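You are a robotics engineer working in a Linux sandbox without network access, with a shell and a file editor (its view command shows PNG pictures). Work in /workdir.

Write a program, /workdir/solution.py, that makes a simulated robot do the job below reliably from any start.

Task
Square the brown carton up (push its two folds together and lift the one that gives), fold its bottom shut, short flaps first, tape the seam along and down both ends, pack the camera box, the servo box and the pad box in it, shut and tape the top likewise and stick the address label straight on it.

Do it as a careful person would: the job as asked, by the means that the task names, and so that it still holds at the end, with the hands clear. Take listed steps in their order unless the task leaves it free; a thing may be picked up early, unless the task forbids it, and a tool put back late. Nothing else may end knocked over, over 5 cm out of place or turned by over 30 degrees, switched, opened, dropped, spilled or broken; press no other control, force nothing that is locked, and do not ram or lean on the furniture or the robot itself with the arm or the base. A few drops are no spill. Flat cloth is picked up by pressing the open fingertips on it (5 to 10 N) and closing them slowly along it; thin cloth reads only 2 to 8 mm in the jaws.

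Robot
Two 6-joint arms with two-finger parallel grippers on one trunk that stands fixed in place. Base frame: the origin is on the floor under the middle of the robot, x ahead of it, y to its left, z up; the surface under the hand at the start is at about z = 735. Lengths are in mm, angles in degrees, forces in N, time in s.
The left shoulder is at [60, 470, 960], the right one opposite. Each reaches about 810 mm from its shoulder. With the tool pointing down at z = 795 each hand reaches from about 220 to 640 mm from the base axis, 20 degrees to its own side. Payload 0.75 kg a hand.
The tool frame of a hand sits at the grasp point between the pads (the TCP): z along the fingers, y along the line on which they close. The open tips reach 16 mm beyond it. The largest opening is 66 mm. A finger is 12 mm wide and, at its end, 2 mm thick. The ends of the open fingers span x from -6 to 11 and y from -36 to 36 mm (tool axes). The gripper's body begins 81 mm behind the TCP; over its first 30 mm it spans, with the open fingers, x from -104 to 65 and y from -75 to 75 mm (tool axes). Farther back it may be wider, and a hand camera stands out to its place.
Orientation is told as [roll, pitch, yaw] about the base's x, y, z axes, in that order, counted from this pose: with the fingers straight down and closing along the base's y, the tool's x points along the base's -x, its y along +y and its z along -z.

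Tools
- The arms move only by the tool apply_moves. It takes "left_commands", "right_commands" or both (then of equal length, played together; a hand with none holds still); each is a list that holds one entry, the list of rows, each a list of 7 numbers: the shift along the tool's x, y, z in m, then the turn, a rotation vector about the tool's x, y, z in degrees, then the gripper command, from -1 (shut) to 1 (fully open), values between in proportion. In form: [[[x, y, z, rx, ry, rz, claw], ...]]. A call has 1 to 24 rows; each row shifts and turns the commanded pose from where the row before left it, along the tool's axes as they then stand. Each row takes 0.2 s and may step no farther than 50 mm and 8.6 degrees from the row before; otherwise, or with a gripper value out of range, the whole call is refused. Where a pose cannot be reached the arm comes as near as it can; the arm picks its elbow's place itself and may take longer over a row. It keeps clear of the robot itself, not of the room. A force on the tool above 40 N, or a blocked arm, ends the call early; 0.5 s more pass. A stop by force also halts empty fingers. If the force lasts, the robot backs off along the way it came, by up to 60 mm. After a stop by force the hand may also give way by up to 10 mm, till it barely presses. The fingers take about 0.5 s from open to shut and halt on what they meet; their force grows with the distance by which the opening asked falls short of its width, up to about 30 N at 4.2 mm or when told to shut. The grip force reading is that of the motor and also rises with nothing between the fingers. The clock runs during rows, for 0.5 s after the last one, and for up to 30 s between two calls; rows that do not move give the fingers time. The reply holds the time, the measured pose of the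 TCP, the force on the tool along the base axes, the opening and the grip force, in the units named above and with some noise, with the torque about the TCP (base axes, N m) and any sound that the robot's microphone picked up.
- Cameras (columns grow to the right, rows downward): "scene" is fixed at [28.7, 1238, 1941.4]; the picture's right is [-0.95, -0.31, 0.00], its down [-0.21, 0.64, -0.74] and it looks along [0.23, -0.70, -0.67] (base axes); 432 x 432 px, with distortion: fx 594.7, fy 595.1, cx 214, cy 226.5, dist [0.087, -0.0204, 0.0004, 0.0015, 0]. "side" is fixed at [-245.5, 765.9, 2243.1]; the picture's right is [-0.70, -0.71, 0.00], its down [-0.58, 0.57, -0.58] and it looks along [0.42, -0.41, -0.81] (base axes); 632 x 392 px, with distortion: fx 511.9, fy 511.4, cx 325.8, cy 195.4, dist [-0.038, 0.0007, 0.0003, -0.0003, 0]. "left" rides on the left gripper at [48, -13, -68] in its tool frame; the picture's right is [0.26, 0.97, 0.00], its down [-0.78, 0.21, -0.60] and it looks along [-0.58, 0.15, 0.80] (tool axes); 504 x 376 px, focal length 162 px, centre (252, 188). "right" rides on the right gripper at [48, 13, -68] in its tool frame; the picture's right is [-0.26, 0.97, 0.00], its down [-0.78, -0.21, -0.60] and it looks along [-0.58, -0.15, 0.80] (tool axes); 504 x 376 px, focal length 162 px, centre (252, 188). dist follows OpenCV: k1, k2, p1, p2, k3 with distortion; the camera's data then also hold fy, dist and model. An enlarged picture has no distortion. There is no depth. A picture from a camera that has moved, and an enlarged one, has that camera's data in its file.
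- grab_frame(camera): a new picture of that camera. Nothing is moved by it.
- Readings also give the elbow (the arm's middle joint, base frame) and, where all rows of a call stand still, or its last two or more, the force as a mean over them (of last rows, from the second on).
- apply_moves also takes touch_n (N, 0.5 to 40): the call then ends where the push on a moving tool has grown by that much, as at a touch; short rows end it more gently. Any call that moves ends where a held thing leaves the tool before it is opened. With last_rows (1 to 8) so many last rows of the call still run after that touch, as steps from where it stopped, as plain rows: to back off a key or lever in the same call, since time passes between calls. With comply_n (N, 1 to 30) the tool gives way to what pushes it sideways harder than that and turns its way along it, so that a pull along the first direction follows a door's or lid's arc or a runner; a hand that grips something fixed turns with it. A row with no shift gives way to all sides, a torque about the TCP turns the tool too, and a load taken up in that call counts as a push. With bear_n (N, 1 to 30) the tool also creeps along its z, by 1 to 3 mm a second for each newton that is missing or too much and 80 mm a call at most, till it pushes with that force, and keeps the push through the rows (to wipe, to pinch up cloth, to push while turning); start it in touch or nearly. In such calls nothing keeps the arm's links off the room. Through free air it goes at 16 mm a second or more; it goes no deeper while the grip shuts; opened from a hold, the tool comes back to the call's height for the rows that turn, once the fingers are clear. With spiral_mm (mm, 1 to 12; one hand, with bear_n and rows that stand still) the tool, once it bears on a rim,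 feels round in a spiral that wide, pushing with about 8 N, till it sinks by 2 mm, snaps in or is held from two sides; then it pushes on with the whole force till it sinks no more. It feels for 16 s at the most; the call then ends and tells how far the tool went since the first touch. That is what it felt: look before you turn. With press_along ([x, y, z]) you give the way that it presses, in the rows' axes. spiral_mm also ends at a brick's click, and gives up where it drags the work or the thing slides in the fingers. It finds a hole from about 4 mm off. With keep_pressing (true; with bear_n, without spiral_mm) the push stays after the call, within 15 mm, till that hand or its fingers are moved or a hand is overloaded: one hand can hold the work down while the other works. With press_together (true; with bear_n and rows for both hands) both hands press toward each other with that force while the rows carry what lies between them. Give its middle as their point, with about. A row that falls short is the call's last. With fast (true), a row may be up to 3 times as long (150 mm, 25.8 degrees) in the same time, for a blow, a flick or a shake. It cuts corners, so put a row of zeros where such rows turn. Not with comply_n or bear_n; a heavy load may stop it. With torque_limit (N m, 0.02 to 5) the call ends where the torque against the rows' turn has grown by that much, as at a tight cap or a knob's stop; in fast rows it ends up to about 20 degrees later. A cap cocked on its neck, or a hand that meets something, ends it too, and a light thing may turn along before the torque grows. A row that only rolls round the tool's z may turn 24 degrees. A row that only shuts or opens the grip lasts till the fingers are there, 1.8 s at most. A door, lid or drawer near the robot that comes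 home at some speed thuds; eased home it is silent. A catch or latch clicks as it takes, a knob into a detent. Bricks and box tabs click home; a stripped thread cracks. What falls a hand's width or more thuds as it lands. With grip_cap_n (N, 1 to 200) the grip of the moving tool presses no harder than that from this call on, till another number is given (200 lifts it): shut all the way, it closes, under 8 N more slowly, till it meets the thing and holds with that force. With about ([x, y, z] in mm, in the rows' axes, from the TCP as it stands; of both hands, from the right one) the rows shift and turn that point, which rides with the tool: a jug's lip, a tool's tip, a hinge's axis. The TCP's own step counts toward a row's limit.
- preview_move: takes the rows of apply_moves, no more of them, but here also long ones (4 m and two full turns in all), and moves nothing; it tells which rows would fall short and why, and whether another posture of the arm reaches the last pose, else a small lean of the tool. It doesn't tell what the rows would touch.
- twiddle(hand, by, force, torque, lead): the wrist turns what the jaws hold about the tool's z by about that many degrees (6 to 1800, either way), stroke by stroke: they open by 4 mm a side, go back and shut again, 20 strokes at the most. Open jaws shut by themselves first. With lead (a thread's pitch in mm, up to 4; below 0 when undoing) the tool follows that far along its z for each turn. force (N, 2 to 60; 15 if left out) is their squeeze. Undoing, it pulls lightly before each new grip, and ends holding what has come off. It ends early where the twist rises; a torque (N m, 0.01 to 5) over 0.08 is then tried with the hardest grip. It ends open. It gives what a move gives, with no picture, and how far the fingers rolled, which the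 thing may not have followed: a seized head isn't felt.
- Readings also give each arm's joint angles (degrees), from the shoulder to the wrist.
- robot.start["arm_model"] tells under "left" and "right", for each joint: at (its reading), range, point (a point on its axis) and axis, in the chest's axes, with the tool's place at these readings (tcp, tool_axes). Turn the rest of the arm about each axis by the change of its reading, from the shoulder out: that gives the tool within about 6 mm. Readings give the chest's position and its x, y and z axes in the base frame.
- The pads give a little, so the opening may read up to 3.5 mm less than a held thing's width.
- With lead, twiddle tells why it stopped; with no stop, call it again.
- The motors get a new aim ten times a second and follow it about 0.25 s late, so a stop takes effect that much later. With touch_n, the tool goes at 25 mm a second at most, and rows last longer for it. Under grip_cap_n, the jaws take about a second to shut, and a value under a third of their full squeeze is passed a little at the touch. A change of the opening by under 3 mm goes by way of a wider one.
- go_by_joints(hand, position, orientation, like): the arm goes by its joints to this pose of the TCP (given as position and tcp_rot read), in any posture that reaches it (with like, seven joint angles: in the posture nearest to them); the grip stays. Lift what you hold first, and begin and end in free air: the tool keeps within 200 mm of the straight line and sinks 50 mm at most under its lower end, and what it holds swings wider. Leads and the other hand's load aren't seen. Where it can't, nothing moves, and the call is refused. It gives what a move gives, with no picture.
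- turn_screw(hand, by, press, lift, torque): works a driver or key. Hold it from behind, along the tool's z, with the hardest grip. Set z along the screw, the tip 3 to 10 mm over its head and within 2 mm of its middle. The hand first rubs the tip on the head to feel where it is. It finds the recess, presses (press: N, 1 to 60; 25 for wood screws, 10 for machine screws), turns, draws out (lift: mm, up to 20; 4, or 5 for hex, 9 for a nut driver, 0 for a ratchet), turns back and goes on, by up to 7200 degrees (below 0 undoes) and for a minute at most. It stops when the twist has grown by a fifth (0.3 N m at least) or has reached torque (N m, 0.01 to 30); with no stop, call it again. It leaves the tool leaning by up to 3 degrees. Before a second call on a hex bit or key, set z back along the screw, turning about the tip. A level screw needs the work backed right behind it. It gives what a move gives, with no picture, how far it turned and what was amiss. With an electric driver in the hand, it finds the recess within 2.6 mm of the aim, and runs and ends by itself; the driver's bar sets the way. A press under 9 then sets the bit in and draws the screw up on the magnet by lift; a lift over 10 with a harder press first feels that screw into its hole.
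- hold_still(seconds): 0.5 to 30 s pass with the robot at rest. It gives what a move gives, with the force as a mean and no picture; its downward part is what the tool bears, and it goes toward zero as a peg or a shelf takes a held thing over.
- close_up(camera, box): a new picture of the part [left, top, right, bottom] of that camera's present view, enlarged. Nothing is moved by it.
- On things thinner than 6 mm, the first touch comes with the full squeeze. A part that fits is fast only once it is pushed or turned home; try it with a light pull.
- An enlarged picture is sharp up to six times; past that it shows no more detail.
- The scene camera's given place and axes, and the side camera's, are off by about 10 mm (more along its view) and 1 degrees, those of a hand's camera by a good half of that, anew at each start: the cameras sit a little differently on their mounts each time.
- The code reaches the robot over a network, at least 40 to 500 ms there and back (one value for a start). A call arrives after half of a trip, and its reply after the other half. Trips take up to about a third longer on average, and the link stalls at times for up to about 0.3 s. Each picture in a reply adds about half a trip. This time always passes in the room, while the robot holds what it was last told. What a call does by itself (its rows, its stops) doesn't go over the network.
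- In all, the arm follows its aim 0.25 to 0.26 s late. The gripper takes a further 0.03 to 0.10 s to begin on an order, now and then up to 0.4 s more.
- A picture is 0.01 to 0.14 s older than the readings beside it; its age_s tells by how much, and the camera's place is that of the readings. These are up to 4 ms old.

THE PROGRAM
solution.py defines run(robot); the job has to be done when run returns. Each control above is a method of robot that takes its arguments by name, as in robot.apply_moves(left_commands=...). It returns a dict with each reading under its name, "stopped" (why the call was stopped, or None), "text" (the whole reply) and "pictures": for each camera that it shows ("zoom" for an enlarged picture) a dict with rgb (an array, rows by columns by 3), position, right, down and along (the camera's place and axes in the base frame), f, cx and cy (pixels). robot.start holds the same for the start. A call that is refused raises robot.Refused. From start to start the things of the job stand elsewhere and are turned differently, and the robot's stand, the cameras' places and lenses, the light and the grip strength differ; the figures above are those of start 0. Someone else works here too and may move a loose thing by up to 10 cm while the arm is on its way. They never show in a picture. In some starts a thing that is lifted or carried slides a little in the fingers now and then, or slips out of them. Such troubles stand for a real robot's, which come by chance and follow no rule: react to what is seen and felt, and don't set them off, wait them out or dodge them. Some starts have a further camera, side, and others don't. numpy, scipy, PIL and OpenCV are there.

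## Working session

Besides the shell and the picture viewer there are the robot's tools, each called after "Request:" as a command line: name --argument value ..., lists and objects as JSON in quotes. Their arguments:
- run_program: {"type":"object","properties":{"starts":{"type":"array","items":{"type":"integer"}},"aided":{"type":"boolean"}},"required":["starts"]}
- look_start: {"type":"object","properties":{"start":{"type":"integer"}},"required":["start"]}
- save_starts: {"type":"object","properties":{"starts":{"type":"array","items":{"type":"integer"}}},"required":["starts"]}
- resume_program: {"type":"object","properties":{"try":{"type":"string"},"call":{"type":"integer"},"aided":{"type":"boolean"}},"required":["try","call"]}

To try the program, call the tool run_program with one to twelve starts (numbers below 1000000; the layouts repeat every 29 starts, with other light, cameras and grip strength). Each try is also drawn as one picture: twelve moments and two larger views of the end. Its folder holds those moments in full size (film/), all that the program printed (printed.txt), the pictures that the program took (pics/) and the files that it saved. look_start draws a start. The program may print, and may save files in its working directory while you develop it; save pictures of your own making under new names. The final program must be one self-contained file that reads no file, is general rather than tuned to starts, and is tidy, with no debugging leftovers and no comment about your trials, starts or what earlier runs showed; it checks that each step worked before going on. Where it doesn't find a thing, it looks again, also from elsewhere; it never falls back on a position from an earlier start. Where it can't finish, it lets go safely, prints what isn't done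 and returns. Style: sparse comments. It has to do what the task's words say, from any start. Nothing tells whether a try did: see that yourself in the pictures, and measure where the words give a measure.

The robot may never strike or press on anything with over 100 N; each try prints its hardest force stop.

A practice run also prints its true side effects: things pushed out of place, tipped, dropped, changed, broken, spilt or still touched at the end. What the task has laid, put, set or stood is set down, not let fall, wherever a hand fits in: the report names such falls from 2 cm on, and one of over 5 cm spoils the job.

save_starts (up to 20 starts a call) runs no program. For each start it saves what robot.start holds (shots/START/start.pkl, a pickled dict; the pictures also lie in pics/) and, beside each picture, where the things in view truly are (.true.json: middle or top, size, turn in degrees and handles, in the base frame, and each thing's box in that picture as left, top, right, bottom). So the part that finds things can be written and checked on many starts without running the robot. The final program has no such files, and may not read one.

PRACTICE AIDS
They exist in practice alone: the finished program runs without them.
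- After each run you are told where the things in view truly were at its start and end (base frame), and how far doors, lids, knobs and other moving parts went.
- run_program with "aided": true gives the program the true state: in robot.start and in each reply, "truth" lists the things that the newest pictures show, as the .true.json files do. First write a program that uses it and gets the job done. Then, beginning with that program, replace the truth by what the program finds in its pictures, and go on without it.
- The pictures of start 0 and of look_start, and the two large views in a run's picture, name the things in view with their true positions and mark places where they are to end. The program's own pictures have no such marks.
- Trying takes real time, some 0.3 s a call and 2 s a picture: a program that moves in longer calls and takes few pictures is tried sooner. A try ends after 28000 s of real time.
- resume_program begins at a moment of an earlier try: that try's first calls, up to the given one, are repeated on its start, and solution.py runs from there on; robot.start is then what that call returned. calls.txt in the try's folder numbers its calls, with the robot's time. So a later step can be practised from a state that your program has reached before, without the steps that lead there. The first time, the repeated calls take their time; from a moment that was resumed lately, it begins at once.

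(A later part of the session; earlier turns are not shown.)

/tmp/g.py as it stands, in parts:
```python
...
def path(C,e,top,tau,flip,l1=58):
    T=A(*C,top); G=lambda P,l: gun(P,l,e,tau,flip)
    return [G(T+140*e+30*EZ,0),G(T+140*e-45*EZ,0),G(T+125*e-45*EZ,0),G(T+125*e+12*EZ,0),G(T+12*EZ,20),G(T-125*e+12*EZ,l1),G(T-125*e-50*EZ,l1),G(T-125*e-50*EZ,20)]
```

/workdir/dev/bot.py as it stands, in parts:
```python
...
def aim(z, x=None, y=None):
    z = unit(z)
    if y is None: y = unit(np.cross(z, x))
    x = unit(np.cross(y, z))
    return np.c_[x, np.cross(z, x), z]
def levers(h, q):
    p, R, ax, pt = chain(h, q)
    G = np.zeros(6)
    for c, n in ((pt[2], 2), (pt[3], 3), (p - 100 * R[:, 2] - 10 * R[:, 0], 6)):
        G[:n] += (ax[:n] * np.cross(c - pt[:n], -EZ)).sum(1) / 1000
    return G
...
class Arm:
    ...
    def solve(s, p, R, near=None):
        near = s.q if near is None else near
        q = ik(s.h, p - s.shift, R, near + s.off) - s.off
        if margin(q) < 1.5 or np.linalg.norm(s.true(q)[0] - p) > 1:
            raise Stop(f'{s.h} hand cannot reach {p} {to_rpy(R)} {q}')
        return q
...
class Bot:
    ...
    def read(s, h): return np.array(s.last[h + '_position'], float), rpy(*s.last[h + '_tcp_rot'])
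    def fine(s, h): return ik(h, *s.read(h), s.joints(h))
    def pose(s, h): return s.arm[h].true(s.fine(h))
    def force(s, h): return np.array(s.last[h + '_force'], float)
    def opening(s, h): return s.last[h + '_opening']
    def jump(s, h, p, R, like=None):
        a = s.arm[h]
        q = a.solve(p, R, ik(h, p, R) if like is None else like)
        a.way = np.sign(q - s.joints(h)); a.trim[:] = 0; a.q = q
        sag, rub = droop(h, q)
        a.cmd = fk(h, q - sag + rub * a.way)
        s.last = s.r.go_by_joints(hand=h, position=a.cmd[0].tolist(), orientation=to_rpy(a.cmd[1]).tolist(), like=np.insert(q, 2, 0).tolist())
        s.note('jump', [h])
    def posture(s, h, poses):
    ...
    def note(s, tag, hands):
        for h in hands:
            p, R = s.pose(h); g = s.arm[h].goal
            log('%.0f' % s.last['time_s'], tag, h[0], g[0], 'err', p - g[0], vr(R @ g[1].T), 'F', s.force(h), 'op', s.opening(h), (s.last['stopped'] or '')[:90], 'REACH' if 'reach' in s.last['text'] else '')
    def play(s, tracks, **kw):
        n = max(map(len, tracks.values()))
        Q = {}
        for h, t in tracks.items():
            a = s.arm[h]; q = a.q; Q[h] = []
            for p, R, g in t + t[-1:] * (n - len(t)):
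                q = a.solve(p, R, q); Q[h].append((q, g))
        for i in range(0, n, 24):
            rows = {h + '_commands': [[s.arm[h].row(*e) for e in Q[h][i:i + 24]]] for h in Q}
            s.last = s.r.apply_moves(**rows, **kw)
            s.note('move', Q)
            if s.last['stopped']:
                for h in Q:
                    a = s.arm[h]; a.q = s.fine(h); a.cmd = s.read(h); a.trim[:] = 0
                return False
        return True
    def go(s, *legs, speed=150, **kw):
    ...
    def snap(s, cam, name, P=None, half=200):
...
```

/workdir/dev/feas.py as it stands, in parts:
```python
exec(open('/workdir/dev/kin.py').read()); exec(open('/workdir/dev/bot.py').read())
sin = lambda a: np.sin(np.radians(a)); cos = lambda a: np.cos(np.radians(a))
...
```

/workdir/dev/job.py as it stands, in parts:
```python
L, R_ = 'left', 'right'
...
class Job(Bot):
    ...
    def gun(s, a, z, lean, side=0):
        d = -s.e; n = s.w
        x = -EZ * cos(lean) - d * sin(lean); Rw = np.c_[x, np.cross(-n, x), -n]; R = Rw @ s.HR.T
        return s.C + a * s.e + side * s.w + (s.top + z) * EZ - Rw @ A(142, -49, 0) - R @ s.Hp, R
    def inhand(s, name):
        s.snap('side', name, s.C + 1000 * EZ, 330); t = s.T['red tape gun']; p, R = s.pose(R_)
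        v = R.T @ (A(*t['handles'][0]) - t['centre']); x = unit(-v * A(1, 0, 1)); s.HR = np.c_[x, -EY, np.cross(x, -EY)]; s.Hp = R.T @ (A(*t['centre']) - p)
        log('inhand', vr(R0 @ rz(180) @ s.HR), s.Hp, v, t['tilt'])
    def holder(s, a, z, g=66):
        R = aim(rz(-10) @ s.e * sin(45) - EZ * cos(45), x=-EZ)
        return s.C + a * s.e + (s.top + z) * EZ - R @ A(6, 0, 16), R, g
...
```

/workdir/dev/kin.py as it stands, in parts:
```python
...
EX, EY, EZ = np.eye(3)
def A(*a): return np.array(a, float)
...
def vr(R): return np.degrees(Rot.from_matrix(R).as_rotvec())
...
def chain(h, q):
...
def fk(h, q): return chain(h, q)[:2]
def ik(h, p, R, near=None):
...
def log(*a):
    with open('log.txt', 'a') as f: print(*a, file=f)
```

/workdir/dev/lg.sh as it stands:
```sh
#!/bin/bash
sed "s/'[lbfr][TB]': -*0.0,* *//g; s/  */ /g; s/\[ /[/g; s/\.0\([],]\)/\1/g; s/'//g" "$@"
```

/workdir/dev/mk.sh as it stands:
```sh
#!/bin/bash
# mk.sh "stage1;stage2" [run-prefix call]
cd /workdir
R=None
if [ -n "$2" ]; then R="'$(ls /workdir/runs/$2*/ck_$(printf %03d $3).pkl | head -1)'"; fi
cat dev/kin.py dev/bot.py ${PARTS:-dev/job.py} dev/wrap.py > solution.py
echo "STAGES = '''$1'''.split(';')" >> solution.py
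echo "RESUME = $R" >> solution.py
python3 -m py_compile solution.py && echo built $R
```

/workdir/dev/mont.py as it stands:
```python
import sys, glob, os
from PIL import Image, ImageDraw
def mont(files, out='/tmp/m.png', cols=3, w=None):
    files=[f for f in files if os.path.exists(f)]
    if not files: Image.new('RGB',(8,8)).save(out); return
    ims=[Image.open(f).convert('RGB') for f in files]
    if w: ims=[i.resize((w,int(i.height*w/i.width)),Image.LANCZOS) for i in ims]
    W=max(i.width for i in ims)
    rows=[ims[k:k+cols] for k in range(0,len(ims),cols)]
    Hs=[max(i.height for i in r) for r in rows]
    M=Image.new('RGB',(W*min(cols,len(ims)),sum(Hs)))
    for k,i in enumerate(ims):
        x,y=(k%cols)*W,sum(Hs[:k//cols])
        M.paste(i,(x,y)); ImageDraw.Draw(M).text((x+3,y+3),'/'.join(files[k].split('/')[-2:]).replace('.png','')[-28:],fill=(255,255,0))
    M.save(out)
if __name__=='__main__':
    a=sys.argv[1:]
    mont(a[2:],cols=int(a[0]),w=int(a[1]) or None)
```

Request:
resume_program --try "032_start0" --call 67 --aided true

```text
start 0: the program ran to its end; ended at 132 s after 7 calls; force stops 0; side effects: pk gun is still touched; picture: runs/034_start0/film.png
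truly, at the start (base frame, mm): brown carton middle [361.0, 96.0, 737.0], turned -94.0 degrees; camera box middle [613.0, 236.0, 752.0], turned 89.0 degrees; brown carton inside top [317.0, 99.0, 813.0], turned -94.0 degrees; servo box middle [523.0, 282.0, 755.0], turned -104.0 degrees; pad box middle [439.0, 391.0, 751.0], turned 6.0 degrees; address label middle [498.0, -450.0, 810.0], turned -100.0 degrees; ball of twine middle [435.0, 520.0, 770.0], turned -90.0 degrees; brown carton back bottom flap middle [261.0, -47.0, 746.0], turned to 0.0 degrees (shut 90.0, open 0.0); brown carton back wall middle [350.0, -54.0, 746.0], turned to 178.0 degrees (shut 90.0, open 0.0); brown carton left wall middle [364.0, 131.0, 743.0], turned to 2.0 degrees (shut 90.0, open 0.0); brown carton left top flap middle [449.0, 124.0, 743.0], turned to 0.0 degrees (shut 90.0, open 0.0); brown carton back top flap middle [438.0, -61.0, 746.0], turned to 0.0 degrees (shut 90.0, open 0.0); brown carton front bottom flap middle [273.0, 103.0, 737.0], turned to 0.0 degrees (shut 90.0, open 0.0); brown carton left bottom flap middle [279.0, 137.0, 743.0], turned to 0.0 degrees (shut 90.0, open 0.0); brown carton front top flap middle [450.0, 89.0, 737.0], turned to 0.0 degrees (shut 90.0, open 0.0); red tape gun middle [433.0, -275.0, 764.0], turned -5.0 degrees
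truly, at the end (base frame, mm): brown carton middle [383.0, -70.0, 861.0], turned -35.0 degrees; camera box middle [613.0, 236.0, 752.0], turned 89.0 degrees; brown carton inside top [427.0, -7.0, 906.0], turned -35.0 degrees; servo box middle [523.0, 282.0, 755.0], turned -104.0 degrees; pad box middle [439.0, 391.0, 751.0], turned 6.0 degrees; address label middle [498.0, -450.0, 810.0], turned -100.0 degrees; red tape gun middle [431.0, -279.0, 928.0], turned -5.0 degrees; brown carton left bottom flap middle [368.0, 34.0, 910.0], turned to 87.8 degrees (shut 90.0, open 0.0); brown carton back bottom flap middle [457.0, 29.0, 936.0], turned to 52.1 degrees (shut 90.0, open 0.0); brown carton left wall middle [337.0, 57.0, 861.0], turned to 88.7 degrees (shut 90.0, open 0.0); brown carton front bottom flap middle [399.0, -47.0, 938.0], turned to 47.9 degrees (shut 90.0, open 0.0); brown carton back wall middle [474.0, 54.0, 861.0], turned to 91.3 degrees (shut 90.0, open 0.0); brown carton right bottom flap middle [489.0, -50.0, 910.0], turned to 88.0 degrees (shut 90.0, open 0.0); label feeder middle [531.0, -456.0, 772.0], turned -100.0 degrees; brown carton front top flap middle [383.0, -69.0, 773.0], turned to 1.4 degrees (shut 90.0, open 0.0); brown carton right top flap middle [520.0, -72.0, 777.0], turned to -0.0 degrees (shut 90.0, open 0.0)
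truly, parts that move: brown carton back bottom flap turns from 90 (shut) to 0 (open) degrees: 0 at the start, 0 to 52.1 on the way, 52.1 at the end; brown carton back wall turns from 90 (shut) to 0 (open) degrees: 178 at the start, 91.3 to 178 on the way, 91.3 at the end; brown carton left wall turns from 90 (shut) to 0 (open) degrees: 2 at the start, 2 to 88.7 on the way, 88.7 at the end; brown carton left top flap turns from 90 (shut) to 0 (open) degrees: 0 at the start, 0 to 0 on the way, -0 at the end; brown carton back top flap turns from 90 (shut) to 0 (open) degrees: 0 at the start, -0.1 to 0 on the way, -0.1 at the end; brown carton front bottom flap turns from 90 (shut) to 0 (open) degrees: 0 at the start, 0 to 47.9 on the way, 47.9 at the end; brown carton left bottom flap turns from 90 (shut) to 0 (open) degrees: 0 at the start, 0 to 87.8 on the way, 87.8 at the end; brown carton front top flap turns from 90 (shut) to 0 (open) degrees: 0 at the start, 0 to 1.4 on the way, 1.4 at the end
```

```bash
cd /workdir; d=$(ls -d runs/* | tail -1); echo $d; dev/lg.sh $d/log.txt; python3 dev/mont.py 4 460 $d/g[012].png $d/k1.png $d/p[1-6].png
```

```text
runs/034_start0
===== take_gun call 67
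124 move l [380. 200. 1040.] err [-0.6 -0. 1.4] [-0.1 -0.4 -0.4] F [3.8 -2.3 0.9] op 0.0 
126 jump r [396.8 -287.4 884. ] err [-0.2 0.3 0.2] [-0.1 -0.1 0.1] F [0.2 0.8 0.9] op 0.1 
128 move r [396.8 -287.4 764. ] err [0.5 -1.8 -0.3] [-0. -0. -0.6] F [1.3 0.6 2. ] op 44.7 
130 jaws r [396.8 -287.4 764. ] err [0.3 -2.1 -0.9] [-0.1 -0. -0.5] F [-0.1 0.5 7. ] op 21.8 
 truth g0 ([383, -70, 861], -35, 90) {lB: 87.8, bB: 52.1, fT: 1.4, lw: 88.7, bw: 91.3, fB: 47.9, rB: 88.0}
132 move r [396.8 -287.4 934. ] err [-1.4 -2.5 -6.5] [-0.4 1. -0.3] F [-0.8 0.2 -7.5] op 21.8 
 posture right [(-104, array([23., 20., 83., 111., 33., -115.])), (27, array([23., 20., 83., -69., -33., 65.]))]
Traceback (most recent call last):
 File "solution.py", line 385, in run
 try: eval(job. + name + ( if ( in name else ()))
 ~~~~^^^^^^^^^^^^^^^^^^^^^^^^^^^^^^^^^^^^^^^^^^^^^^^
 File "<string>", line 1, in <module>
 File "solution.py", line 332, in take_gun
 s.jump(R_, *path[0], like=s.posture(R_, path)[1])
 ~~~~~~^^^^^^^^^^^^^^^^^^^^^^^^^^^^^^^^^^^^^^^^^^^
 File "solution.py", line 115, in jump
 s.last = s.r.go_by_joints(hand=h, position=a.cmd[0].tolist(), orientation=to_rpy(a.cmd[1]).tolist(), like=np.insert(q, 2, 0).tolist())
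 ~~~~~~~~~~~~~~~~^^^^^^^^^^^^^^^^^^^^^^^^^^^^^^^^^^^^^^^^^^^^^^^^^^^^^^^^^^^^^^^^^^^^^^^^^^^^^^^^^^^^^^^^^^^^^^^^^^^^^^^^^^^^^
 File "solution.py", line 367, in call
 out = f(**kw); s.n += 1
Refused: it found no way there; nothing moved
```

View /tmp/m.png

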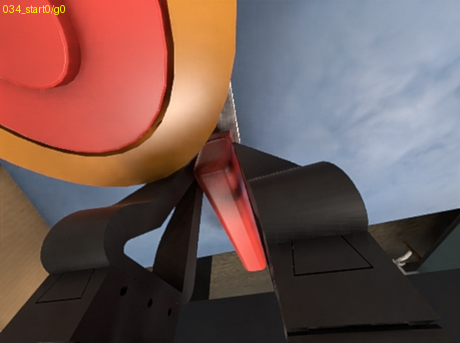

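```bash
cd /workdir; python3 - <<'EOF'
p='/workdir/dev/bot.py'; t=open(p).read()
t=t.replace("""        for i in range(0, n, 24):
            rows =""","""        return s.send(Q, **kw)
    def swing(s, h, *postures, speed=200):
        a = s.arm[h]; Q = [a.q]
        for q1 in postures:
            q0 = Q[-1]; F = [fk(h, q0 + t * (q1 - q0)) for t in np.linspace(0, 1, 9)]
            n = int(8 * max(max(np.linalg.norm(u[0] - v[0]) / (speed * .2), np.linalg.norm(vr(u[1].T @ v[1])) / 7.5) for u, v in zip(F, F[1:]))) + 1
            n = max(n, int(np.abs(q1 - q0).max() / 10) + 1)
            Q += [q0 + t * (q1 - q0) for t in np.arange(1, n + 1) / n]
        return s.send({h: [(q, a.grip) for q in Q[1:]]})
    def send(s, Q, **kw):
        for i in range(0, max(map(len, Q.values())), 24):
            rows =""")
t=t.replace("'op', s.opening(h),","'op', s.opening(h), 'dq', s.fine(h) - s.arm[h].q if np.abs(s.fine(h) - s.arm[h].q).max() > 4 else '',")
open(p,'w').write(t)
p='/workdir/dev/job.py'; t=open(p).read()
t=t.replace("""        s.jump(R_, *path[0], like=s.posture(R_, path)[1])
        s.inhand""","""        q = s.arm[R_].solve(*path[0], s.posture(R_, path)[1])
        s.swing(R_, A(25, -5, 105, -25, 10, -20), q)
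        s.inhand""")
open(p,'w').write(t)
EOF
dev/mk.sh "take_gun;hold;tape" 032 67; python3 dev/dry.py
```

```text
built '/workdir/runs/032_start0/ck_067.pkl'
===== take_gun call 67
   posture right [(-104, array([  23.,   20.,   83.,  111.,   33., -115.])), (27, array([ 23.,  20.,  83., -69., -33.,  65.]))]
===== done take_gun call 76
===== hold call 76
   posture left [(15, array([ 57.,  14.,  93., -15.,  29.,  21.])), (10, array([  57.,   14.,   93.,  165.,  -29., -159.]))]
===== done hold call 81
===== tape call 81
===== done tape call 92
```

Request:
resume_program --try "032_start0" --call 67 --aided true

```text
start 0: the program ran to its end; ended at 164 s after 28 calls; force stops 0; side effects: carton back bottom is still touched; carton front bottom is still touched; pk gun is still touched; picture: runs/035_start0/film.png
truly, at the start (base frame, mm): brown carton middle [361.0, 96.0, 737.0], turned -94.0 degrees; camera box middle [613.0, 236.0, 752.0], turned 89.0 degrees; brown carton inside top [317.0, 99.0, 813.0], turned -94.0 degrees; servo box middle [523.0, 282.0, 755.0], turned -104.0 degrees; pad box middle [439.0, 391.0, 751.0], turned 6.0 degrees; address label middle [498.0, -450.0, 810.0], turned -100.0 degrees; ball of twine middle [435.0, 520.0, 770.0], turned -90.0 degrees; brown carton back bottom flap middle [261.0, -47.0, 746.0], turned to 0.0 degrees (shut 90.0, open 0.0); brown carton back wall middle [350.0, -54.0, 746.0], turned to 178.0 degrees (shut 90.0, open 0.0); brown carton left wall middle [364.0, 131.0, 743.0], turned to 2.0 degrees (shut 90.0, open 0.0); brown carton left top flap middle [449.0, 124.0, 743.0], turned to 0.0 degrees (shut 90.0, open 0.0); brown carton back top flap middle [438.0, -61.0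, 746.0], turned to 0.0 degrees (shut 90.0, open 0.0); brown carton front bottom flap middle [273.0, 103.0, 737.0], turned to 0.0 degrees (shut 90.0, open 0.0); brown carton left bottom flap middle [279.0, 137.0, 743.0], turned to 0.0 degrees (shut 90.0, open 0.0); brown carton front top flap middle [450.0, 89.0, 737.0], turned to 0.0 degrees (shut 90.0, open 0.0); red tape gun middle [433.0, -275.0, 764.0], turned -5.0 degrees
truly, at the end (base frame, mm): brown carton middle [356.0, -49.0, 861.0], turned -35.0 degrees; camera box middle [613.0, 236.0, 752.0], turned 89.0 degrees; brown carton inside top [400.0, 13.0, 906.0], turned -35.0 degrees; servo box middle [523.0, 282.0, 755.0], turned -104.0 degrees; pad box middle [439.0, 391.0, 751.0], turned 6.0 degrees; address label middle [498.0, -450.0, 810.0], turned -100.0 degrees; brown carton front bottom flap middle [378.0, -18.0, 914.0], turned to 87.4 degrees (shut 90.0, open 0.0); brown carton back bottom flap middle [423.0, 45.0, 912.0], turned to 89.5 degrees (shut 90.0, open 0.0); brown carton left bottom flap middle [340.0, 55.0, 908.0], turned to 89.7 degrees (shut 90.0, open 0.0); red tape gun middle [490.0, -54.0, 1069.0], turned -36.0 degrees; brown carton right bottom flap middle [461.0, -29.0, 908.0], turned to 89.7 degrees (shut 90.0, open 0.0); brown carton back wall middle [445.0, 76.0, 861.0], turned to 90.4 degrees (shut 90.0, open 0.0); brown carton left wall middle [309.0, 77.0, 861.0], turned to 89.6 degrees (shut 90.0, open 0.0); brown carton right wall middle [492.0, -51.0, 861.0], turned to 89.6 degrees (shut 90.0, open 0.0); brown carton back top flap middle [445.0, 76.0, 773.0], turned to 0.2 degrees (shut 90.0, open 0.0); brown carton left top flap middle [309.0, 77.0, 776.0], turned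 to -0.0 degrees (shut 90.0, open 0.0)
truly, parts that move: brown carton back bottom flap turns from 90 (shut) to 0 (open) degrees: 0 at the start, 0 to 89.5 on the way, 89.5 at the end; brown carton back wall turns from 90 (shut) to 0 (open) degrees: 178 at the start, 90.4 to 178 on the way, 90.4 at the end; brown carton left wall turns from 90 (shut) to 0 (open) degrees: 2 at the start, 2 to 89.6 on the way, 89.6 at the end; brown carton left top flap turns from 90 (shut) to 0 (open) degrees: 0 at the start, 0 to 0 on the way, -0 at the end; brown carton back top flap turns from 90 (shut) to 0 (open) degrees: 0 at the start, -0.1 to 0.2 on the way, 0.2 at the end; brown carton front bottom flap turns from 90 (shut) to 0 (open) degrees: 0 at the start, 0 to 87.4 on the way, 87.4 at the end; brown carton left bottom flap turns from 90 (shut) to 0 (open) degrees: 0 at the start, 0 to 89.7 on the way, 89.7 at the end; brown carton front top flap turns from 90 (shut) to 0 (open) degrees: 0 at the start, 0 to 1.7 on the way, 1.6 at the end
```

```bash
cd /workdir; d=$(ls -d runs/* | tail -1); echo $d; dev/lg.sh $d/log.txt | tail -n +7; python3 dev/mont.py 4 460 $d/g[12].png $d/k1.png $d/p[1-6].png
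```

```text
runs/035_start0
132 move r [396.8 -287.4 934. ] err [-1.9 -2.2 -6.8] [-0.2 1. -0.4] F [0.2 -0.3 -7.3] op 21.7 dq 
 posture right [(-104, array([23., 20., 83., 111., 33., -115.])), (27, array([23., 20., 83., -69., -33., 65.]))]
138 move r [584.2 -212.2 1175. ] err [1.8 0.1 -10.7] [0. 1.4 -0.4] F [-4.7 -2.4 -4. ] op 21.7 dq 
140 move r [592.7 -130. 1150.3] err [2.6 1.4 -10.9] [-0.6 0.9 -0.1] F [-6.1 -2.9 -4.5] op 21.7 dq 
 truth g1 ([383, -70, 861], -35, 90) {lB: 87.8, bB: 52.1, lw: 88.7, bw: 91.3, fB: 47.9, rB: 88, bT: -0.1, }
inhand [-0. 5.1 0. ] [34.3 -16.6 -0.4] [-93.8 16.7 -8.4] 94
 truth g2 ([383, -70, 861], -35, 90) {lB: 87.8, bB: 52.1, lw: 88.7, bw: 91.3, fB: 47.9, rB: 88, bT: -0.1, }
===== done take_gun call 77
===== hold call 77
 truth k0 ([383, -70, 861], -35, 90) {lB: 87.8, bB: 52.1, lw: 88.7, bw: 91.3, fB: 47.9, rB: 88, bT: -0.1, }
 posture left [(16, array([57., 13., 94., -17., 30., 23.])), (12, array([57., 13., 94., 163., -30., -157.]))]
143 jump l [386.6 22.7 1008.9] err [0.6 -0.5 0.7] [-0.1 -0.2 0.1] F [-1.2 4.1 0.1] op 0.0 dq 
145 move l [386.6 22.7 988.9] err [-1.3 -0.5 -1.6] [0.1 0.1 -0.5] F [1. -1.1 1.8] op 65.9 dq 
147 move l [386.6 22.7 918.9] err [-0.1 -4.7 16.4] [-2. -1.1 -0.4] F [0.8 -0.6 11.5] op 65.9 dq 
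 truth k1 ([383, -70, 861], -35, 90) {lB: 89.4, fB: 84, bB: 86.5, lw: 88.7, bw: 91.3, rB: 89.5, rw: 88.7, fT: 1.7}
===== done hold call 82
===== tape call 82
149 move r [583.2 -112.3 1054.5] err [-0.2 1.9 -9.2] [-0.5 0.7 -0.1] F [1.7 1.1 -2.2] op 21.7 dq 
 truth p0 ([383, -70, 861], -35, 90) {lB: 89.5, fB: 84.9, bB: 87.2, lw: 88.7, bw: 91.3, rB: 89.6, rw: 88.7, fT: 1.6}
inhand [-0. 5.1 0. ] [34.6 -16.8 -0.1] [-92.8 17.4 -8.3] 89
151 move r [578.9 -109.6 1054.8] err [0.7 2.1 -15.9] [-0.9 1.1 -0.2] F [6.4 3. -6.6] op 21.7 dq 
153 move r [560. -96.4 1054.8] err [5.4 -4.8 -14.3] [-1.8 -0. -0.8] F [7.8 1.1 -6.3] op 21.7 dq 
 truth p1 ([383, -70, 861], -35, 90) {lB: 89.5, fB: 85.8, bB: 88.1, lw: 88.7, bw: 91.3, rB: 89.6, rw: 88.7, }
156 move r [560. -96.4 1094.8] err [4.4 -3.7 -14.2] [-2. -0.1 -0.5] F [2.5 -1.6 -8.1] op 21.7 dq 
 truth p2 ([383, -70, 861], -35, 90) {lB: 89.6, fB: 86.6, bB: 88.7, lw: 88.7, bw: 91.3, rB: 89.6, rw: 88.7, }
 SAID 90 [heard: rip]
159 move r [530.4 -75.6 1094.8] err [9.3 -9.9 1.7] [-1.9 -2.3 -1.4] F [9.1 -1.1 -0.8] op 22.0 dq 
 truth p3 ([383, -70, 861], -35, 90) {lB: 89.6, fB: 86.9, bB: 89.1, lw: 88.7, bw: 91.3, rB: 89.7, rw: 88.7, bT: 0.2}
162 move r [460.4 -26.6 1096.9] err [8.1 -7.8 -0.5] [-2.3 -2.7 -0.7] F [8.7 0. -1.6] op 24.9 dq 
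 truth p4 ([356, -49, 861], -35, 90) {fB: 87.4, bB: 89.5, lB: 89.7, rB: 89.7, bw: 90.4, lw: 89.6, rw: 89.6, bT: 0.2, }
 truth p5 ([356, -49, 861], -35, 90) {fB: 87.4, bB: 89.5, lB: 89.7, rB: 89.7, bw: 90.4, lw: 89.6, rw: 89.6, bT: 0.2, }
 truth p6 ([356, -49, 861], -35, 90) {fB: 87.4, bB: 89.5, lB: 89.7, rB: 89.7, bw: 90.4, lw: 89.6, rw: 89.6, bT: 0.2, }
inhand [-0. 5.7 0. ] [31.6 -24.6 -0.4] [-87.1 37.7 -8.7] 90
===== done tape call 95
```

View /tmp/m.png

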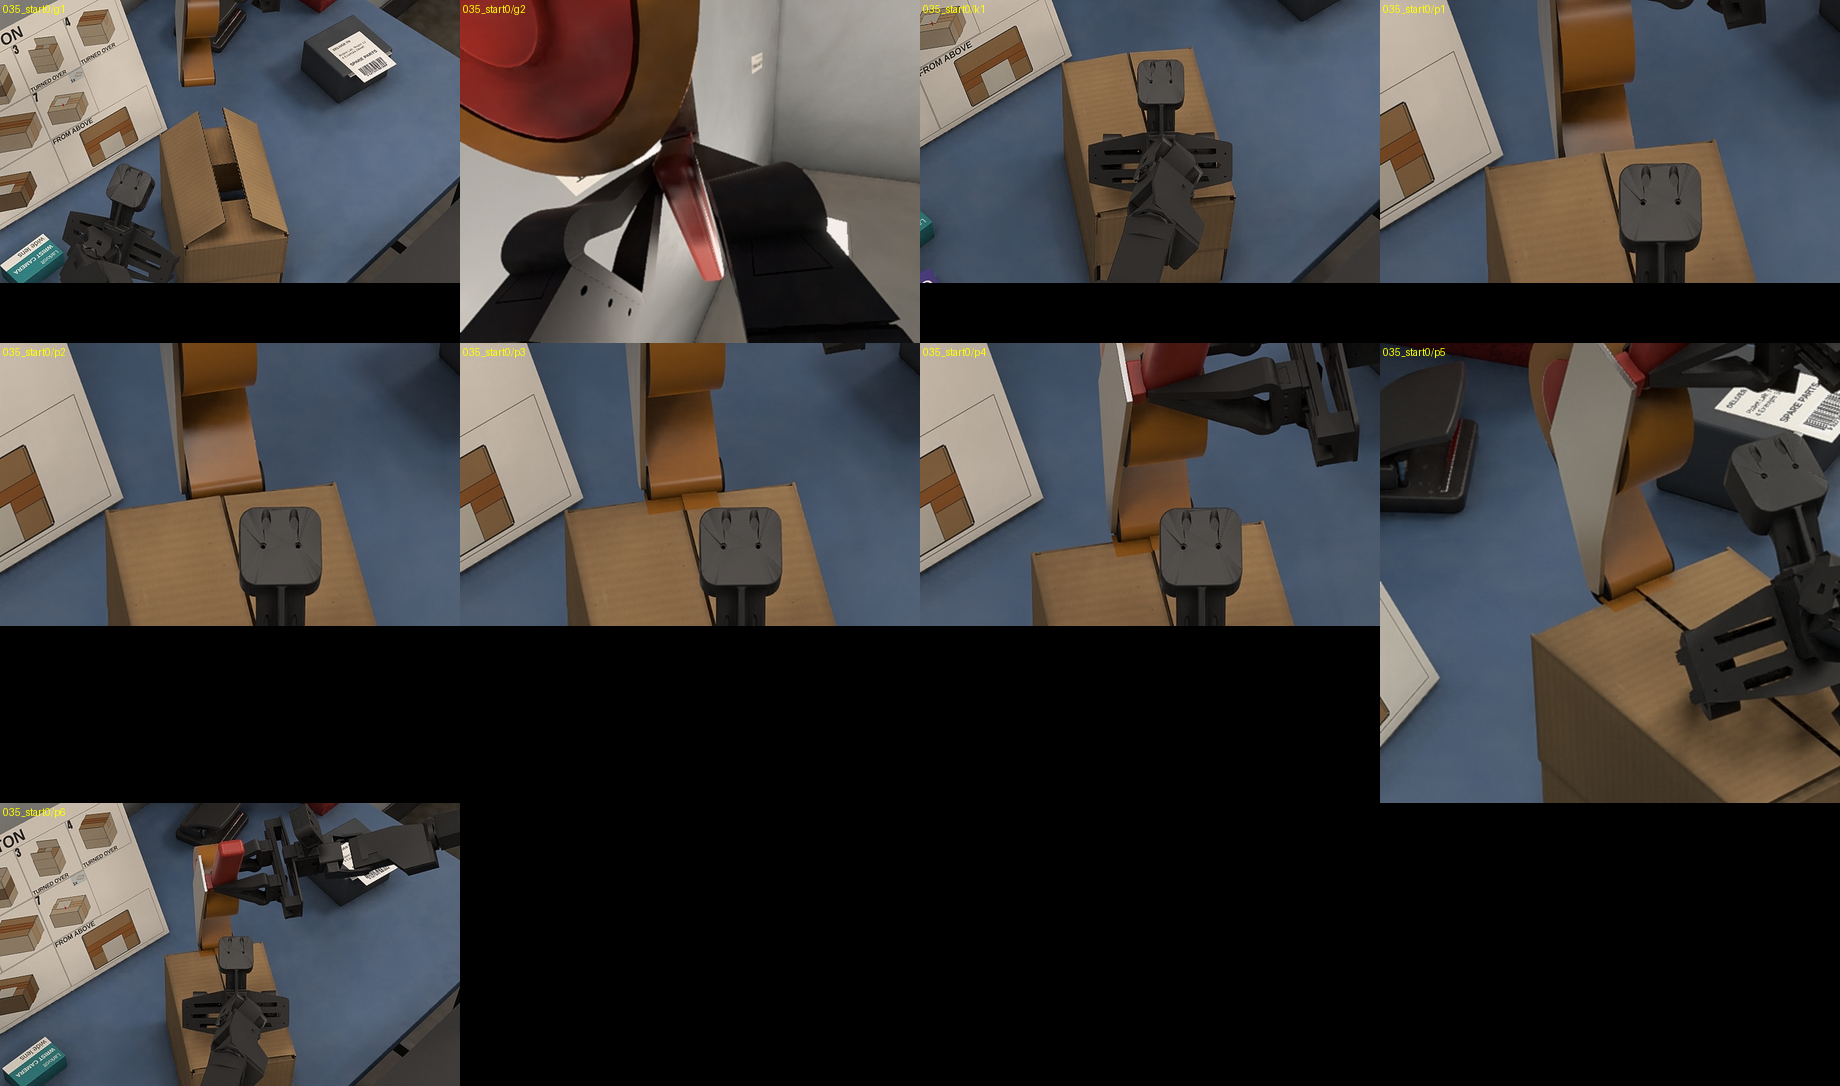

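```bash
cd /workdir; python3 - <<'EOF'
p='/workdir/dev/bot.py'; t=open(p).read()
t=t.replace("""            p, R = s.pose(h); g = s.arm[h].goal
""","""            p, R = s.pose(h); g = s.arm[h].goal; a = s.arm[h]
            with open('rec.txt', 'a') as f: print(h, tag, int(bool(s.last['stopped'])), *np.r_[ik(h, *a.cmd, a.q), s.fine(h), a.q, a.way, s.force(h), s.last[h + '_moment'], s.opening(h)].round(3), file=f)
""")
t=t.replace("'dq', s.fine(h) - s.arm[h].q if np.abs(s.fine(h) - s.arm[h].q).max() > 4 else '',","s.fine(h) - s.arm[h].q if np.abs(s.fine(h) - s.arm[h].q).max() > 4 else '',")
open(p,'w').write(t)
EOF
cat >> dev/job.py <<'EOF'
    def tape2(s):
        G = lambda a, z, l: {R_: s.gun(a, z + 10, l)}
        P = s.C + 60 * s.e + s.top * EZ
        s.go(G(100, 50, 10)); s.inhand('p0')
        for z in (25, 15, 10, 5, 0): s.go(G(100, z, 10), speed=25)
        s.snap('scene', 'p1', P, 120)
        for a in (80, 60, 40): s.go(G(a, 0, 10), speed=30)
        s.snap('scene', 'p2', P, 120)
        s.go(G(40, 30, 10), speed=30); s.snap('scene', 'p3', P, 120)
        s.go(G(60, 70, 10), speed=30); s.snap('scene', 'p4', P, 120)
        s.go(G(130, 90, 10), speed=50); s.snap('scene', 'p5', P, 120); s.snap('side', 'p6', P, 150)
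        s.go({L: s.holder(-45, 70)}, speed=50); s.go({L: (A(330, 200, 1030), None)}); s.snap('side', 'p7', P, 150)
        log(list(s.T))
EOF
dev/mk.sh "tape2" 035 82; python3 dev/dry.py
```

```text
built '/workdir/runs/035_start0/ck_082.pkl'
===== tape2 call 82
===== done tape2 call 103
```

Request:
resume_program --try "035_start0" --call 82 --aided true

```text
start 0: the program ran to its end; ended at 174 s after 22 calls; force stops 0; side effects: pk gun is still touched; picture: runs/036_start0/film.png
truly, at the start (base frame, mm): brown carton middle [361.0, 96.0, 737.0], turned -94.0 degrees; camera box middle [613.0, 236.0, 752.0], turned 89.0 degrees; brown carton inside top [317.0, 99.0, 813.0], turned -94.0 degrees; servo box middle [523.0, 282.0, 755.0], turned -104.0 degrees; pad box middle [439.0, 391.0, 751.0], turned 6.0 degrees; address label middle [498.0, -450.0, 810.0], turned -100.0 degrees; ball of twine middle [435.0, 520.0, 770.0], turned -90.0 degrees; brown carton back bottom flap middle [261.0, -47.0, 746.0], turned to 0.0 degrees (shut 90.0, open 0.0); brown carton back wall middle [350.0, -54.0, 746.0], turned to 178.0 degrees (shut 90.0, open 0.0); brown carton left wall middle [364.0, 131.0, 743.0], turned to 2.0 degrees (shut 90.0, open 0.0); brown carton left top flap middle [449.0, 124.0, 743.0], turned to 0.0 degrees (shut 90.0, open 0.0); brown carton back top flap middle [438.0, -61.0, 746.0], turned to 0.0 degrees (shut 90.0, open 0.0); brown carton front bottom flap middle [273.0, 103.0, 737.0], turned to 0.0 degrees (shut 90.0, open 0.0); brown carton left bottom flap middle [279.0, 137.0, 743.0], turned to 0.0 degrees (shut 90.0, open 0.0); brown carton front top flap middle [450.0, 89.0, 737.0], turned to 0.0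 degrees (shut 90.0, open 0.0); red tape gun middle [433.0, -275.0, 764.0], turned -5.0 degrees
truly, at the end (base frame, mm): brown carton middle [383.0, -70.0, 861.0], turned -35.0 degrees; camera box middle [613.0, 236.0, 752.0], turned 89.0 degrees; brown carton inside top [427.0, -7.0, 906.0], turned -35.0 degrees; servo box middle [523.0, 282.0, 755.0], turned -104.0 degrees; pad box middle [439.0, 391.0, 751.0], turned 6.0 degrees; address label middle [498.0, -450.0, 810.0], turned -100.0 degrees; red tape gun middle [557.0, -95.0, 1153.0], turned -37.0 degrees; brown carton left bottom flap middle [368.0, 34.0, 908.0], turned to 90.0 degrees (shut 90.0, open 0.0); brown carton left wall middle [337.0, 57.0, 861.0], turned to 88.7 degrees (shut 90.0, open 0.0); brown carton back bottom flap middle [452.0, 23.0, 912.0], turned to 90.3 degrees (shut 90.0, open 0.0); brown carton back wall middle [474.0, 54.0, 861.0], turned to 91.3 degrees (shut 90.0, open 0.0); brown carton front bottom flap middle [405.0, -38.0, 912.0], turned to 90.3 degrees (shut 90.0, open 0.0); brown carton right bottom flap middle [489.0, -50.0, 908.0], turned to 90.0 degrees (shut 90.0, open 0.0); brown carton left top flap middle [337.0, 57.0, 777.0], turned to -0.0 degrees (shut 90.0, open 0.0); brown carton right wall middle [520.0, -72.0, 861.0], turned to 88.7 degrees (shut 90.0, open 0.0); brown carton back top flap middle [474.0, 54.0, 773.0], turned to 0.0 degrees (shut 90.0, open 0.0)
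truly, parts that move: brown carton back bottom flap turns from 90 (shut) to 0 (open) degrees: 0 at the start, 0 to 90.3 on the way, 90.3 at the end; brown carton back wall turns from 90 (shut) to 0 (open) degrees: 178 at the start, 91.3 to 178 on the way, 91.3 at the end; brown carton left wall turns from 90 (shut) to 0 (open) degrees: 2 at the start, 2 to 88.7 on the way, 88.7 at the end; brown carton left top flap turns from 90 (shut) to 0 (open) degrees: 0 at the start, 0 to 0 on the way, -0 at the end; brown carton back top flap turns from 90 (shut) to 0 (open) degrees: 0 at the start, -0.1 to 0 on the way, 0 at the end; brown carton front bottom flap turns from 90 (shut) to 0 (open) degrees: 0 at the start, 0 to 90.3 on the way, 90.3 at the end; brown carton left bottom flap turns from 90 (shut) to 0 (open) degrees: 0 at the start, 0 to 90 on the way, 90 at the end; brown carton front top flap turns from 90 (shut) to 0 (open) degrees: 0 at the start, 0 to 1.4 on the way, 1.3 at the end
```

```bash
cd /workdir; d=$(ls -d runs/* | tail -1); echo $d; dev/lg.sh $d/log.txt; python3 dev/mont.py 4 400 $d/p[1-7].png
```

```text
runs/036_start0
===== tape2 call 82
148 move r [513.4 -63.4 1152.4] err [2.9 3. -12. ] [-0.6 1.4 -0.2] F [5.3 4.7 -4.2] op 21.8 
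 truth p0 ([383, -70, 861], -35, 90) {lB: 89.5, fB: 84.6, bB: 86.9, lw: 88.7, bw: 91.3, rB: 89.6, rw: 88.7, fT: 1.4}
inhand [-0. 1.6 0. ] [33.2 -17.8 -3.1] [-93.3 17.7 -2.6] 86
151 move r [512.9 -62.4 1126.2] err [0.4 2. -8. ] [-0.5 1.1 -0. ] F [0.5 0.7 -1.9] op 21.8 
152 move r [512.9 -62.4 1116.2] err [-0.3 1.1 -7.7] [-0.5 1. -0. ] F [0.8 0.6 -1.1] op 21.8 
153 move r [512.9 -62.4 1111.2] err [0.3 1.3 -6.2] [-0.2 0.9 -0.3] F [0.5 1.3 -0.2] op 21.8 
154 move r [512.9 -62.4 1106.2] err [-0.4 0.3 -3. ] [-0. 0.7 -0.3] F [0.2 0.2 1.7] op 21.8 
 SAID 89 [heard: rip]
155 move r [512.9 -62.4 1101.2] err [-1.1 -0. 1.7] [0.4 0.3 -0.3] F [-0.4 1. 3.5] op 21.8 
 truth p1 ([383, -70, 861], -35, 90) {lB: 90, fB: 90.3, bB: 90.3, lw: 88.7, bw: 91.3, rB: 90, rw: 88.7, fT: 1.3}
 SAID 91 [heard: rip]
157 move r [496.6 -51. 1101.2] err [2.4 -1.3 1.6] [-0.1 -0.3 -0.3] F [4.5 3.8 0.5] op 21.8 
 SAID 92 [heard: rip]
159 move r [480.2 -39.5 1101.2] err [-0. -1.2 1.6] [0.1 -0.3 -0.3] F [5.3 2.9 -1.5] op 21.8 
 SAID 93 [heard: rip]
160 move r [463.8 -28. 1101.2] err [0.1 -0.6 1.6] [-0.1 -0.3 -0.3] F [4.2 3.1 0. ] op 21.8 
 truth p2 ([383, -70, 861], -35, 90) {lB: 90, fB: 90.3, bB: 90.3, lw: 88.7, bw: 91.3, rB: 90, rw: 88.7, fT: 1.3}
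162 move r [463.8 -28. 1131.2] err [0.4 2.9 -13.2] [-1.2 1.6 0. ] F [0.4 0.7 -7.6] op 21.8 
 truth p3 ([383, -70, 861], -35, 90) {lB: 90, fB: 90.3, bB: 90.3, lw: 88.7, bw: 91.3, rB: 90, rw: 88.7, fT: 1.3}
165 move r [480.2 -39.5 1171.2] err [3.1 1.8 -14.7] [-0.9 1.4 -0.2] F [0.4 0.4 -6.3] op 21.8 
 truth p4 ([383, -70, 861], -35, 90) {lB: 90, fB: 90.3, bB: 90.3, lw: 88.7, bw: 91.3, rB: 90, rw: 88.7, fT: 1.3}
 SAID 99 [heard: snap]
168 move r [537.5 -79.6 1191.2] err [2.2 0.9 -9.3] [-0.3 1.1 0. ] F [-5.6 -3.6 -5.4] op 21.8 
 truth p5 ([383, -70, 861], -35, 90) {lB: 90, fB: 90.3, bB: 90.3, lw: 88.7, bw: 91.3, rB: 90, rw: 88.7, fT: 1.3}
 truth p6 ([383, -70, 861], -35, 90) {lB: 90, fB: 90.3, bB: 90.3, lw: 88.7, bw: 91.3, rB: 90, rw: 88.7, fT: 1.3}
172 move l [386.6 22.7 998.9] err [-1.2 -1.1 0.7] [-0.1 -0.2 -0.1] F [-0.9 0.1 -2.5] op 65.9 
174 move l [330. 200. 1030.] err [0.3 1.2 -0.3] [-0. 0.2 -0.1] F [2. -3.3 0. ] op 65.9 
 truth p7 ([383, -70, 861], -35, 90) {lB: 90, lw: 88.7, bB: 90.3, bw: 91.3, fB: 90.3, rB: 90, rw: 88.7, }
[brown carton, camera box, inside, servo box, pad box, address label, right wall, right bottom flap, right top flap, back wall, front bottom flap, front top flap, back bottom flap, back top flap, left wall, left top flap, left bottom flap, ball of twine, red tape gun, label feeder]
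===== done tape2 call 104
```

View /tmp/m.png

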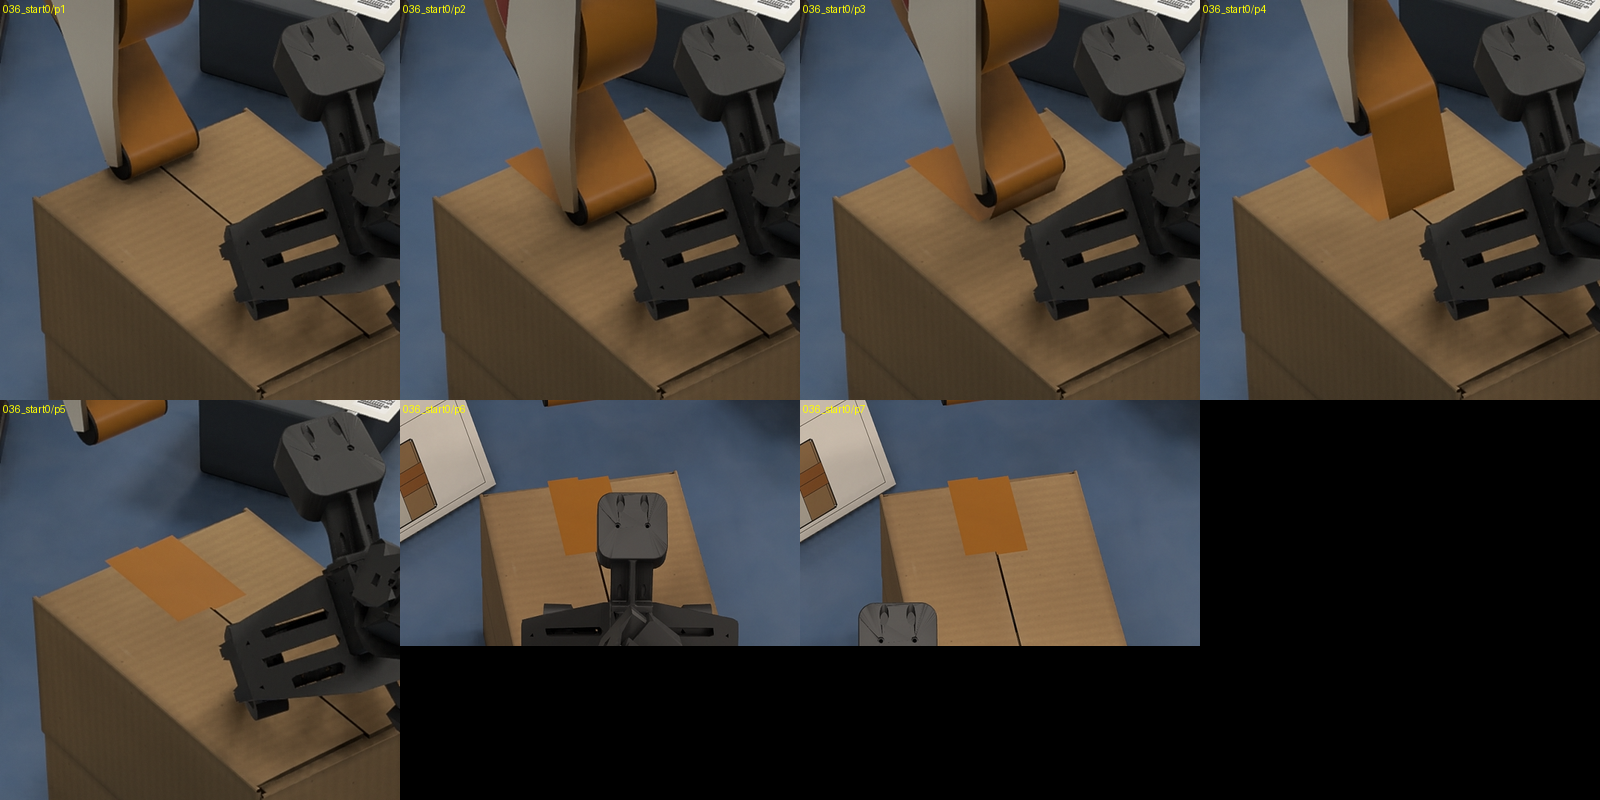

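```bash
cd /workdir; cat > dev/fitk.py <<'EOF'
import sys, glob
exec(open('/workdir/dev/kin.py').read()); exec(open('/workdir/dev/bot.py').read())
np.set_printoptions(precision=2)
rows=[l.split() for f in sys.argv[1:] for l in open(f)]
D=[];T=[];Gs=[];W=[]
for r in rows:
    if r[2]=='1': continue
    h=r[0]; v=np.array(r[3:],float); qc,q,qg,way,F,M=v[:6],v[6:12],v[12:18],v[18:24],v[24:27],v[27:30]
    p,R,ax,pt=chain(h,q)
    tau=(ax*(np.cross((p-pt)/1000,F)+M)).sum(1)
    D.append(q-qc); T.append(tau); Gs.append(levers(h,q)); W.append(way)
D,T,Gs=map(np.array,(D,T,Gs))
for j in range(6):
    X=np.c_[T[:,j],Gs[:,j],np.ones(len(D))]
    c=np.linalg.lstsq(X,D[:,j],rcond=None)[0]
    print(j,c,'res',np.std(D[:,j]-X@c).round(3),'range tau',T[:,j].min().round(2),T[:,j].max().round(2),'sd',D[:,j].std().round(2))
EOF
python3 dev/fitk.py runs/036_start0/rec.txt
```

```text
0 [0.23 0.   0.08] res 0.176 range tau -1.0 0.54 sd 0.2
1 [ 0.6  -1.39  2.31] res 0.721 range tau -1.73 4.62 sd 1.25
2 [ 0.34 -8.87  5.91] res 0.306 range tau -1.31 3.46 sd 0.52
3 [ 1.34  0.19 -0.08] res 0.526 range tau -0.33 0.18 sd 0.56
4 [0.11 1.34 0.25] res 0.421 range tau -0.63 1.18 sd 0.42
5 [ 5.32 74.07  0.04] res 0.578 range tau -0.03 0.18 sd 0.68
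```

```bash
cd /workdir; cat >> dev/fitk.py <<'EOF'
for r,d,t,g in zip(rows,D,T,Gs): print(r[0][0],d,t,np.array(r[27:33],float))
EOF
python3 dev/fitk.py runs/036_start0/rec.txt | tail -n +7
```

```text
r [ 0.    3.65 -0.22 -0.81  0.18  1.32] [0.03 3.85 1.35 0.   0.44 0.16] [ 5.3   4.7  -4.2   0.13  0.12  0.08]
r [ 0.26  0.68 -0.03 -0.86  0.98  1.28] [ 0.03  1.41  0.93 -0.03  0.38  0.1 ] [ 0.5   0.7  -1.9  -0.03  0.14 -0.08]
r [ 0.23  0.51  0.23 -0.51  0.82  0.88] [-0.14  0.93  0.51  0.01  0.32  0.07] [ 0.8   0.6  -1.1  -0.05  0.11 -0.08]
r [0.3  0.55 0.06 0.19 0.93 0.35] [0.31 0.44 0.09 0.06 0.1  0.12] [ 0.5   1.3  -0.2  -0.03  0.16 -0.07]
r [0.25 0.18 0.18 0.24 0.84 0.31] [-0.05 -0.78 -0.61  0.17 -0.08  0.12] [ 0.2   0.2   1.7  -0.09  0.2  -0.06]
r [ 0.26 -0.16  0.14  0.47  0.66  0.12] [ 0.54 -1.73 -1.31  0.18 -0.37  0.13] [-0.4   1.    3.5  -0.2   0.29 -0.07]
r [-0.37  2.53 -0.39 -0.29  0.07  0.15] [-0.26  0.64 -0.9   0.13  0.16  0.  ] [ 4.5   3.8   0.5  -0.1   0.07 -0.01]
r [-0.14  2.24  0.14  0.66 -0.21 -0.69] [-1.    1.7  -0.12  0.11  0.42 -0.02] [ 5.3   2.9  -1.5   0.01 -0.02  0.1 ]
r [-0.08  2.26 -0.08  0.5   0.16 -0.57] [-0.58  0.64 -0.79  0.14 -0.01  0.01] [ 4.2   3.1   0.    0.08 -0.04  0.06]
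r [ 0.05  3.34  0.98 -0.69  0.76  1.  ] [ 0.12  4.62  3.46 -0.11  1.18  0.16] [ 0.4   0.7  -7.6   0.17  0.08  0.02]
r [ 0.28  3.51  1.27  0.2   0.08 -0.02] [ 0.1   3.9   2.99 -0.1   0.67  0.18] [ 0.4   0.4  -6.3   0.16  0.12  0.11]
r [ 0.2   0.8   1.2  -0.05  0.23  0.23] [ 0.37  1.93  3.05 -0.33 -0.09  0.15] [-5.6  -3.6  -5.4   0.06  0.13 -0.12]
l [ 0.04  2.4   0.93 -0.55 -0.27  0.77] [ 0.44  1.26  1.1   0.11  0.27 -0.02] [-0.9   0.1  -2.5  -0.09 -0.04 -0.07]
l [-0.16  1.48 -0.02  0.89 -0.04 -0.91] [ 0.35  0.13 -0.99  0.06 -0.63 -0.03] [ 2.   -3.3   0.   -0.06 -0.12  0.01]
```

```bash
cd /workdir; cat >> dev/job.py <<'EOF'
    def sagtest(s):
        for a, z, l in ((170, 60, -50), (125, 60, -20), (0, 60, 10), (-125, 60, 50), (-160, 0, 80), (-125, 100, 30), (170, -40, -45)):
            if a == 170 and z < 0: s.go({R_: s.gun(170, 100, -45)})
            for dz, da in ((25, 15), (0, 0), (-20, -15), (0, 0)):
                s.go({R_: s.gun(a + da, z + dz + 10, l)}, speed=200)
    def presstest(s):
        for P, t in ((A(350, 250, 735), A(.3, -.5, -1)), (A(540, 420, 735), A(.9, 0, -1)), (A(300, 450, 735), A(0, -.6, -1))):
            R = aim(t, x=-EX)
            k = lambda z, d=0: {L: (P + z * EZ + d * EY - R @ A(0, 0, 16), R, 0)}
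            s.jump(L, *k(120)[L][:2]); s.go(k(20))
            for z in (0, -6, -12, -18, -24, -12, 0, 120): s.go(k(z), speed=60)
EOF
dev/mk.sh "sagtest;presstest" 036 104; python3 dev/dry.py
```

```text
built '/workdir/runs/036_start0/ck_104.pkl'
===== sagtest call 104
===== done sagtest call 133
===== presstest call 133
===== done presstest call 163
```

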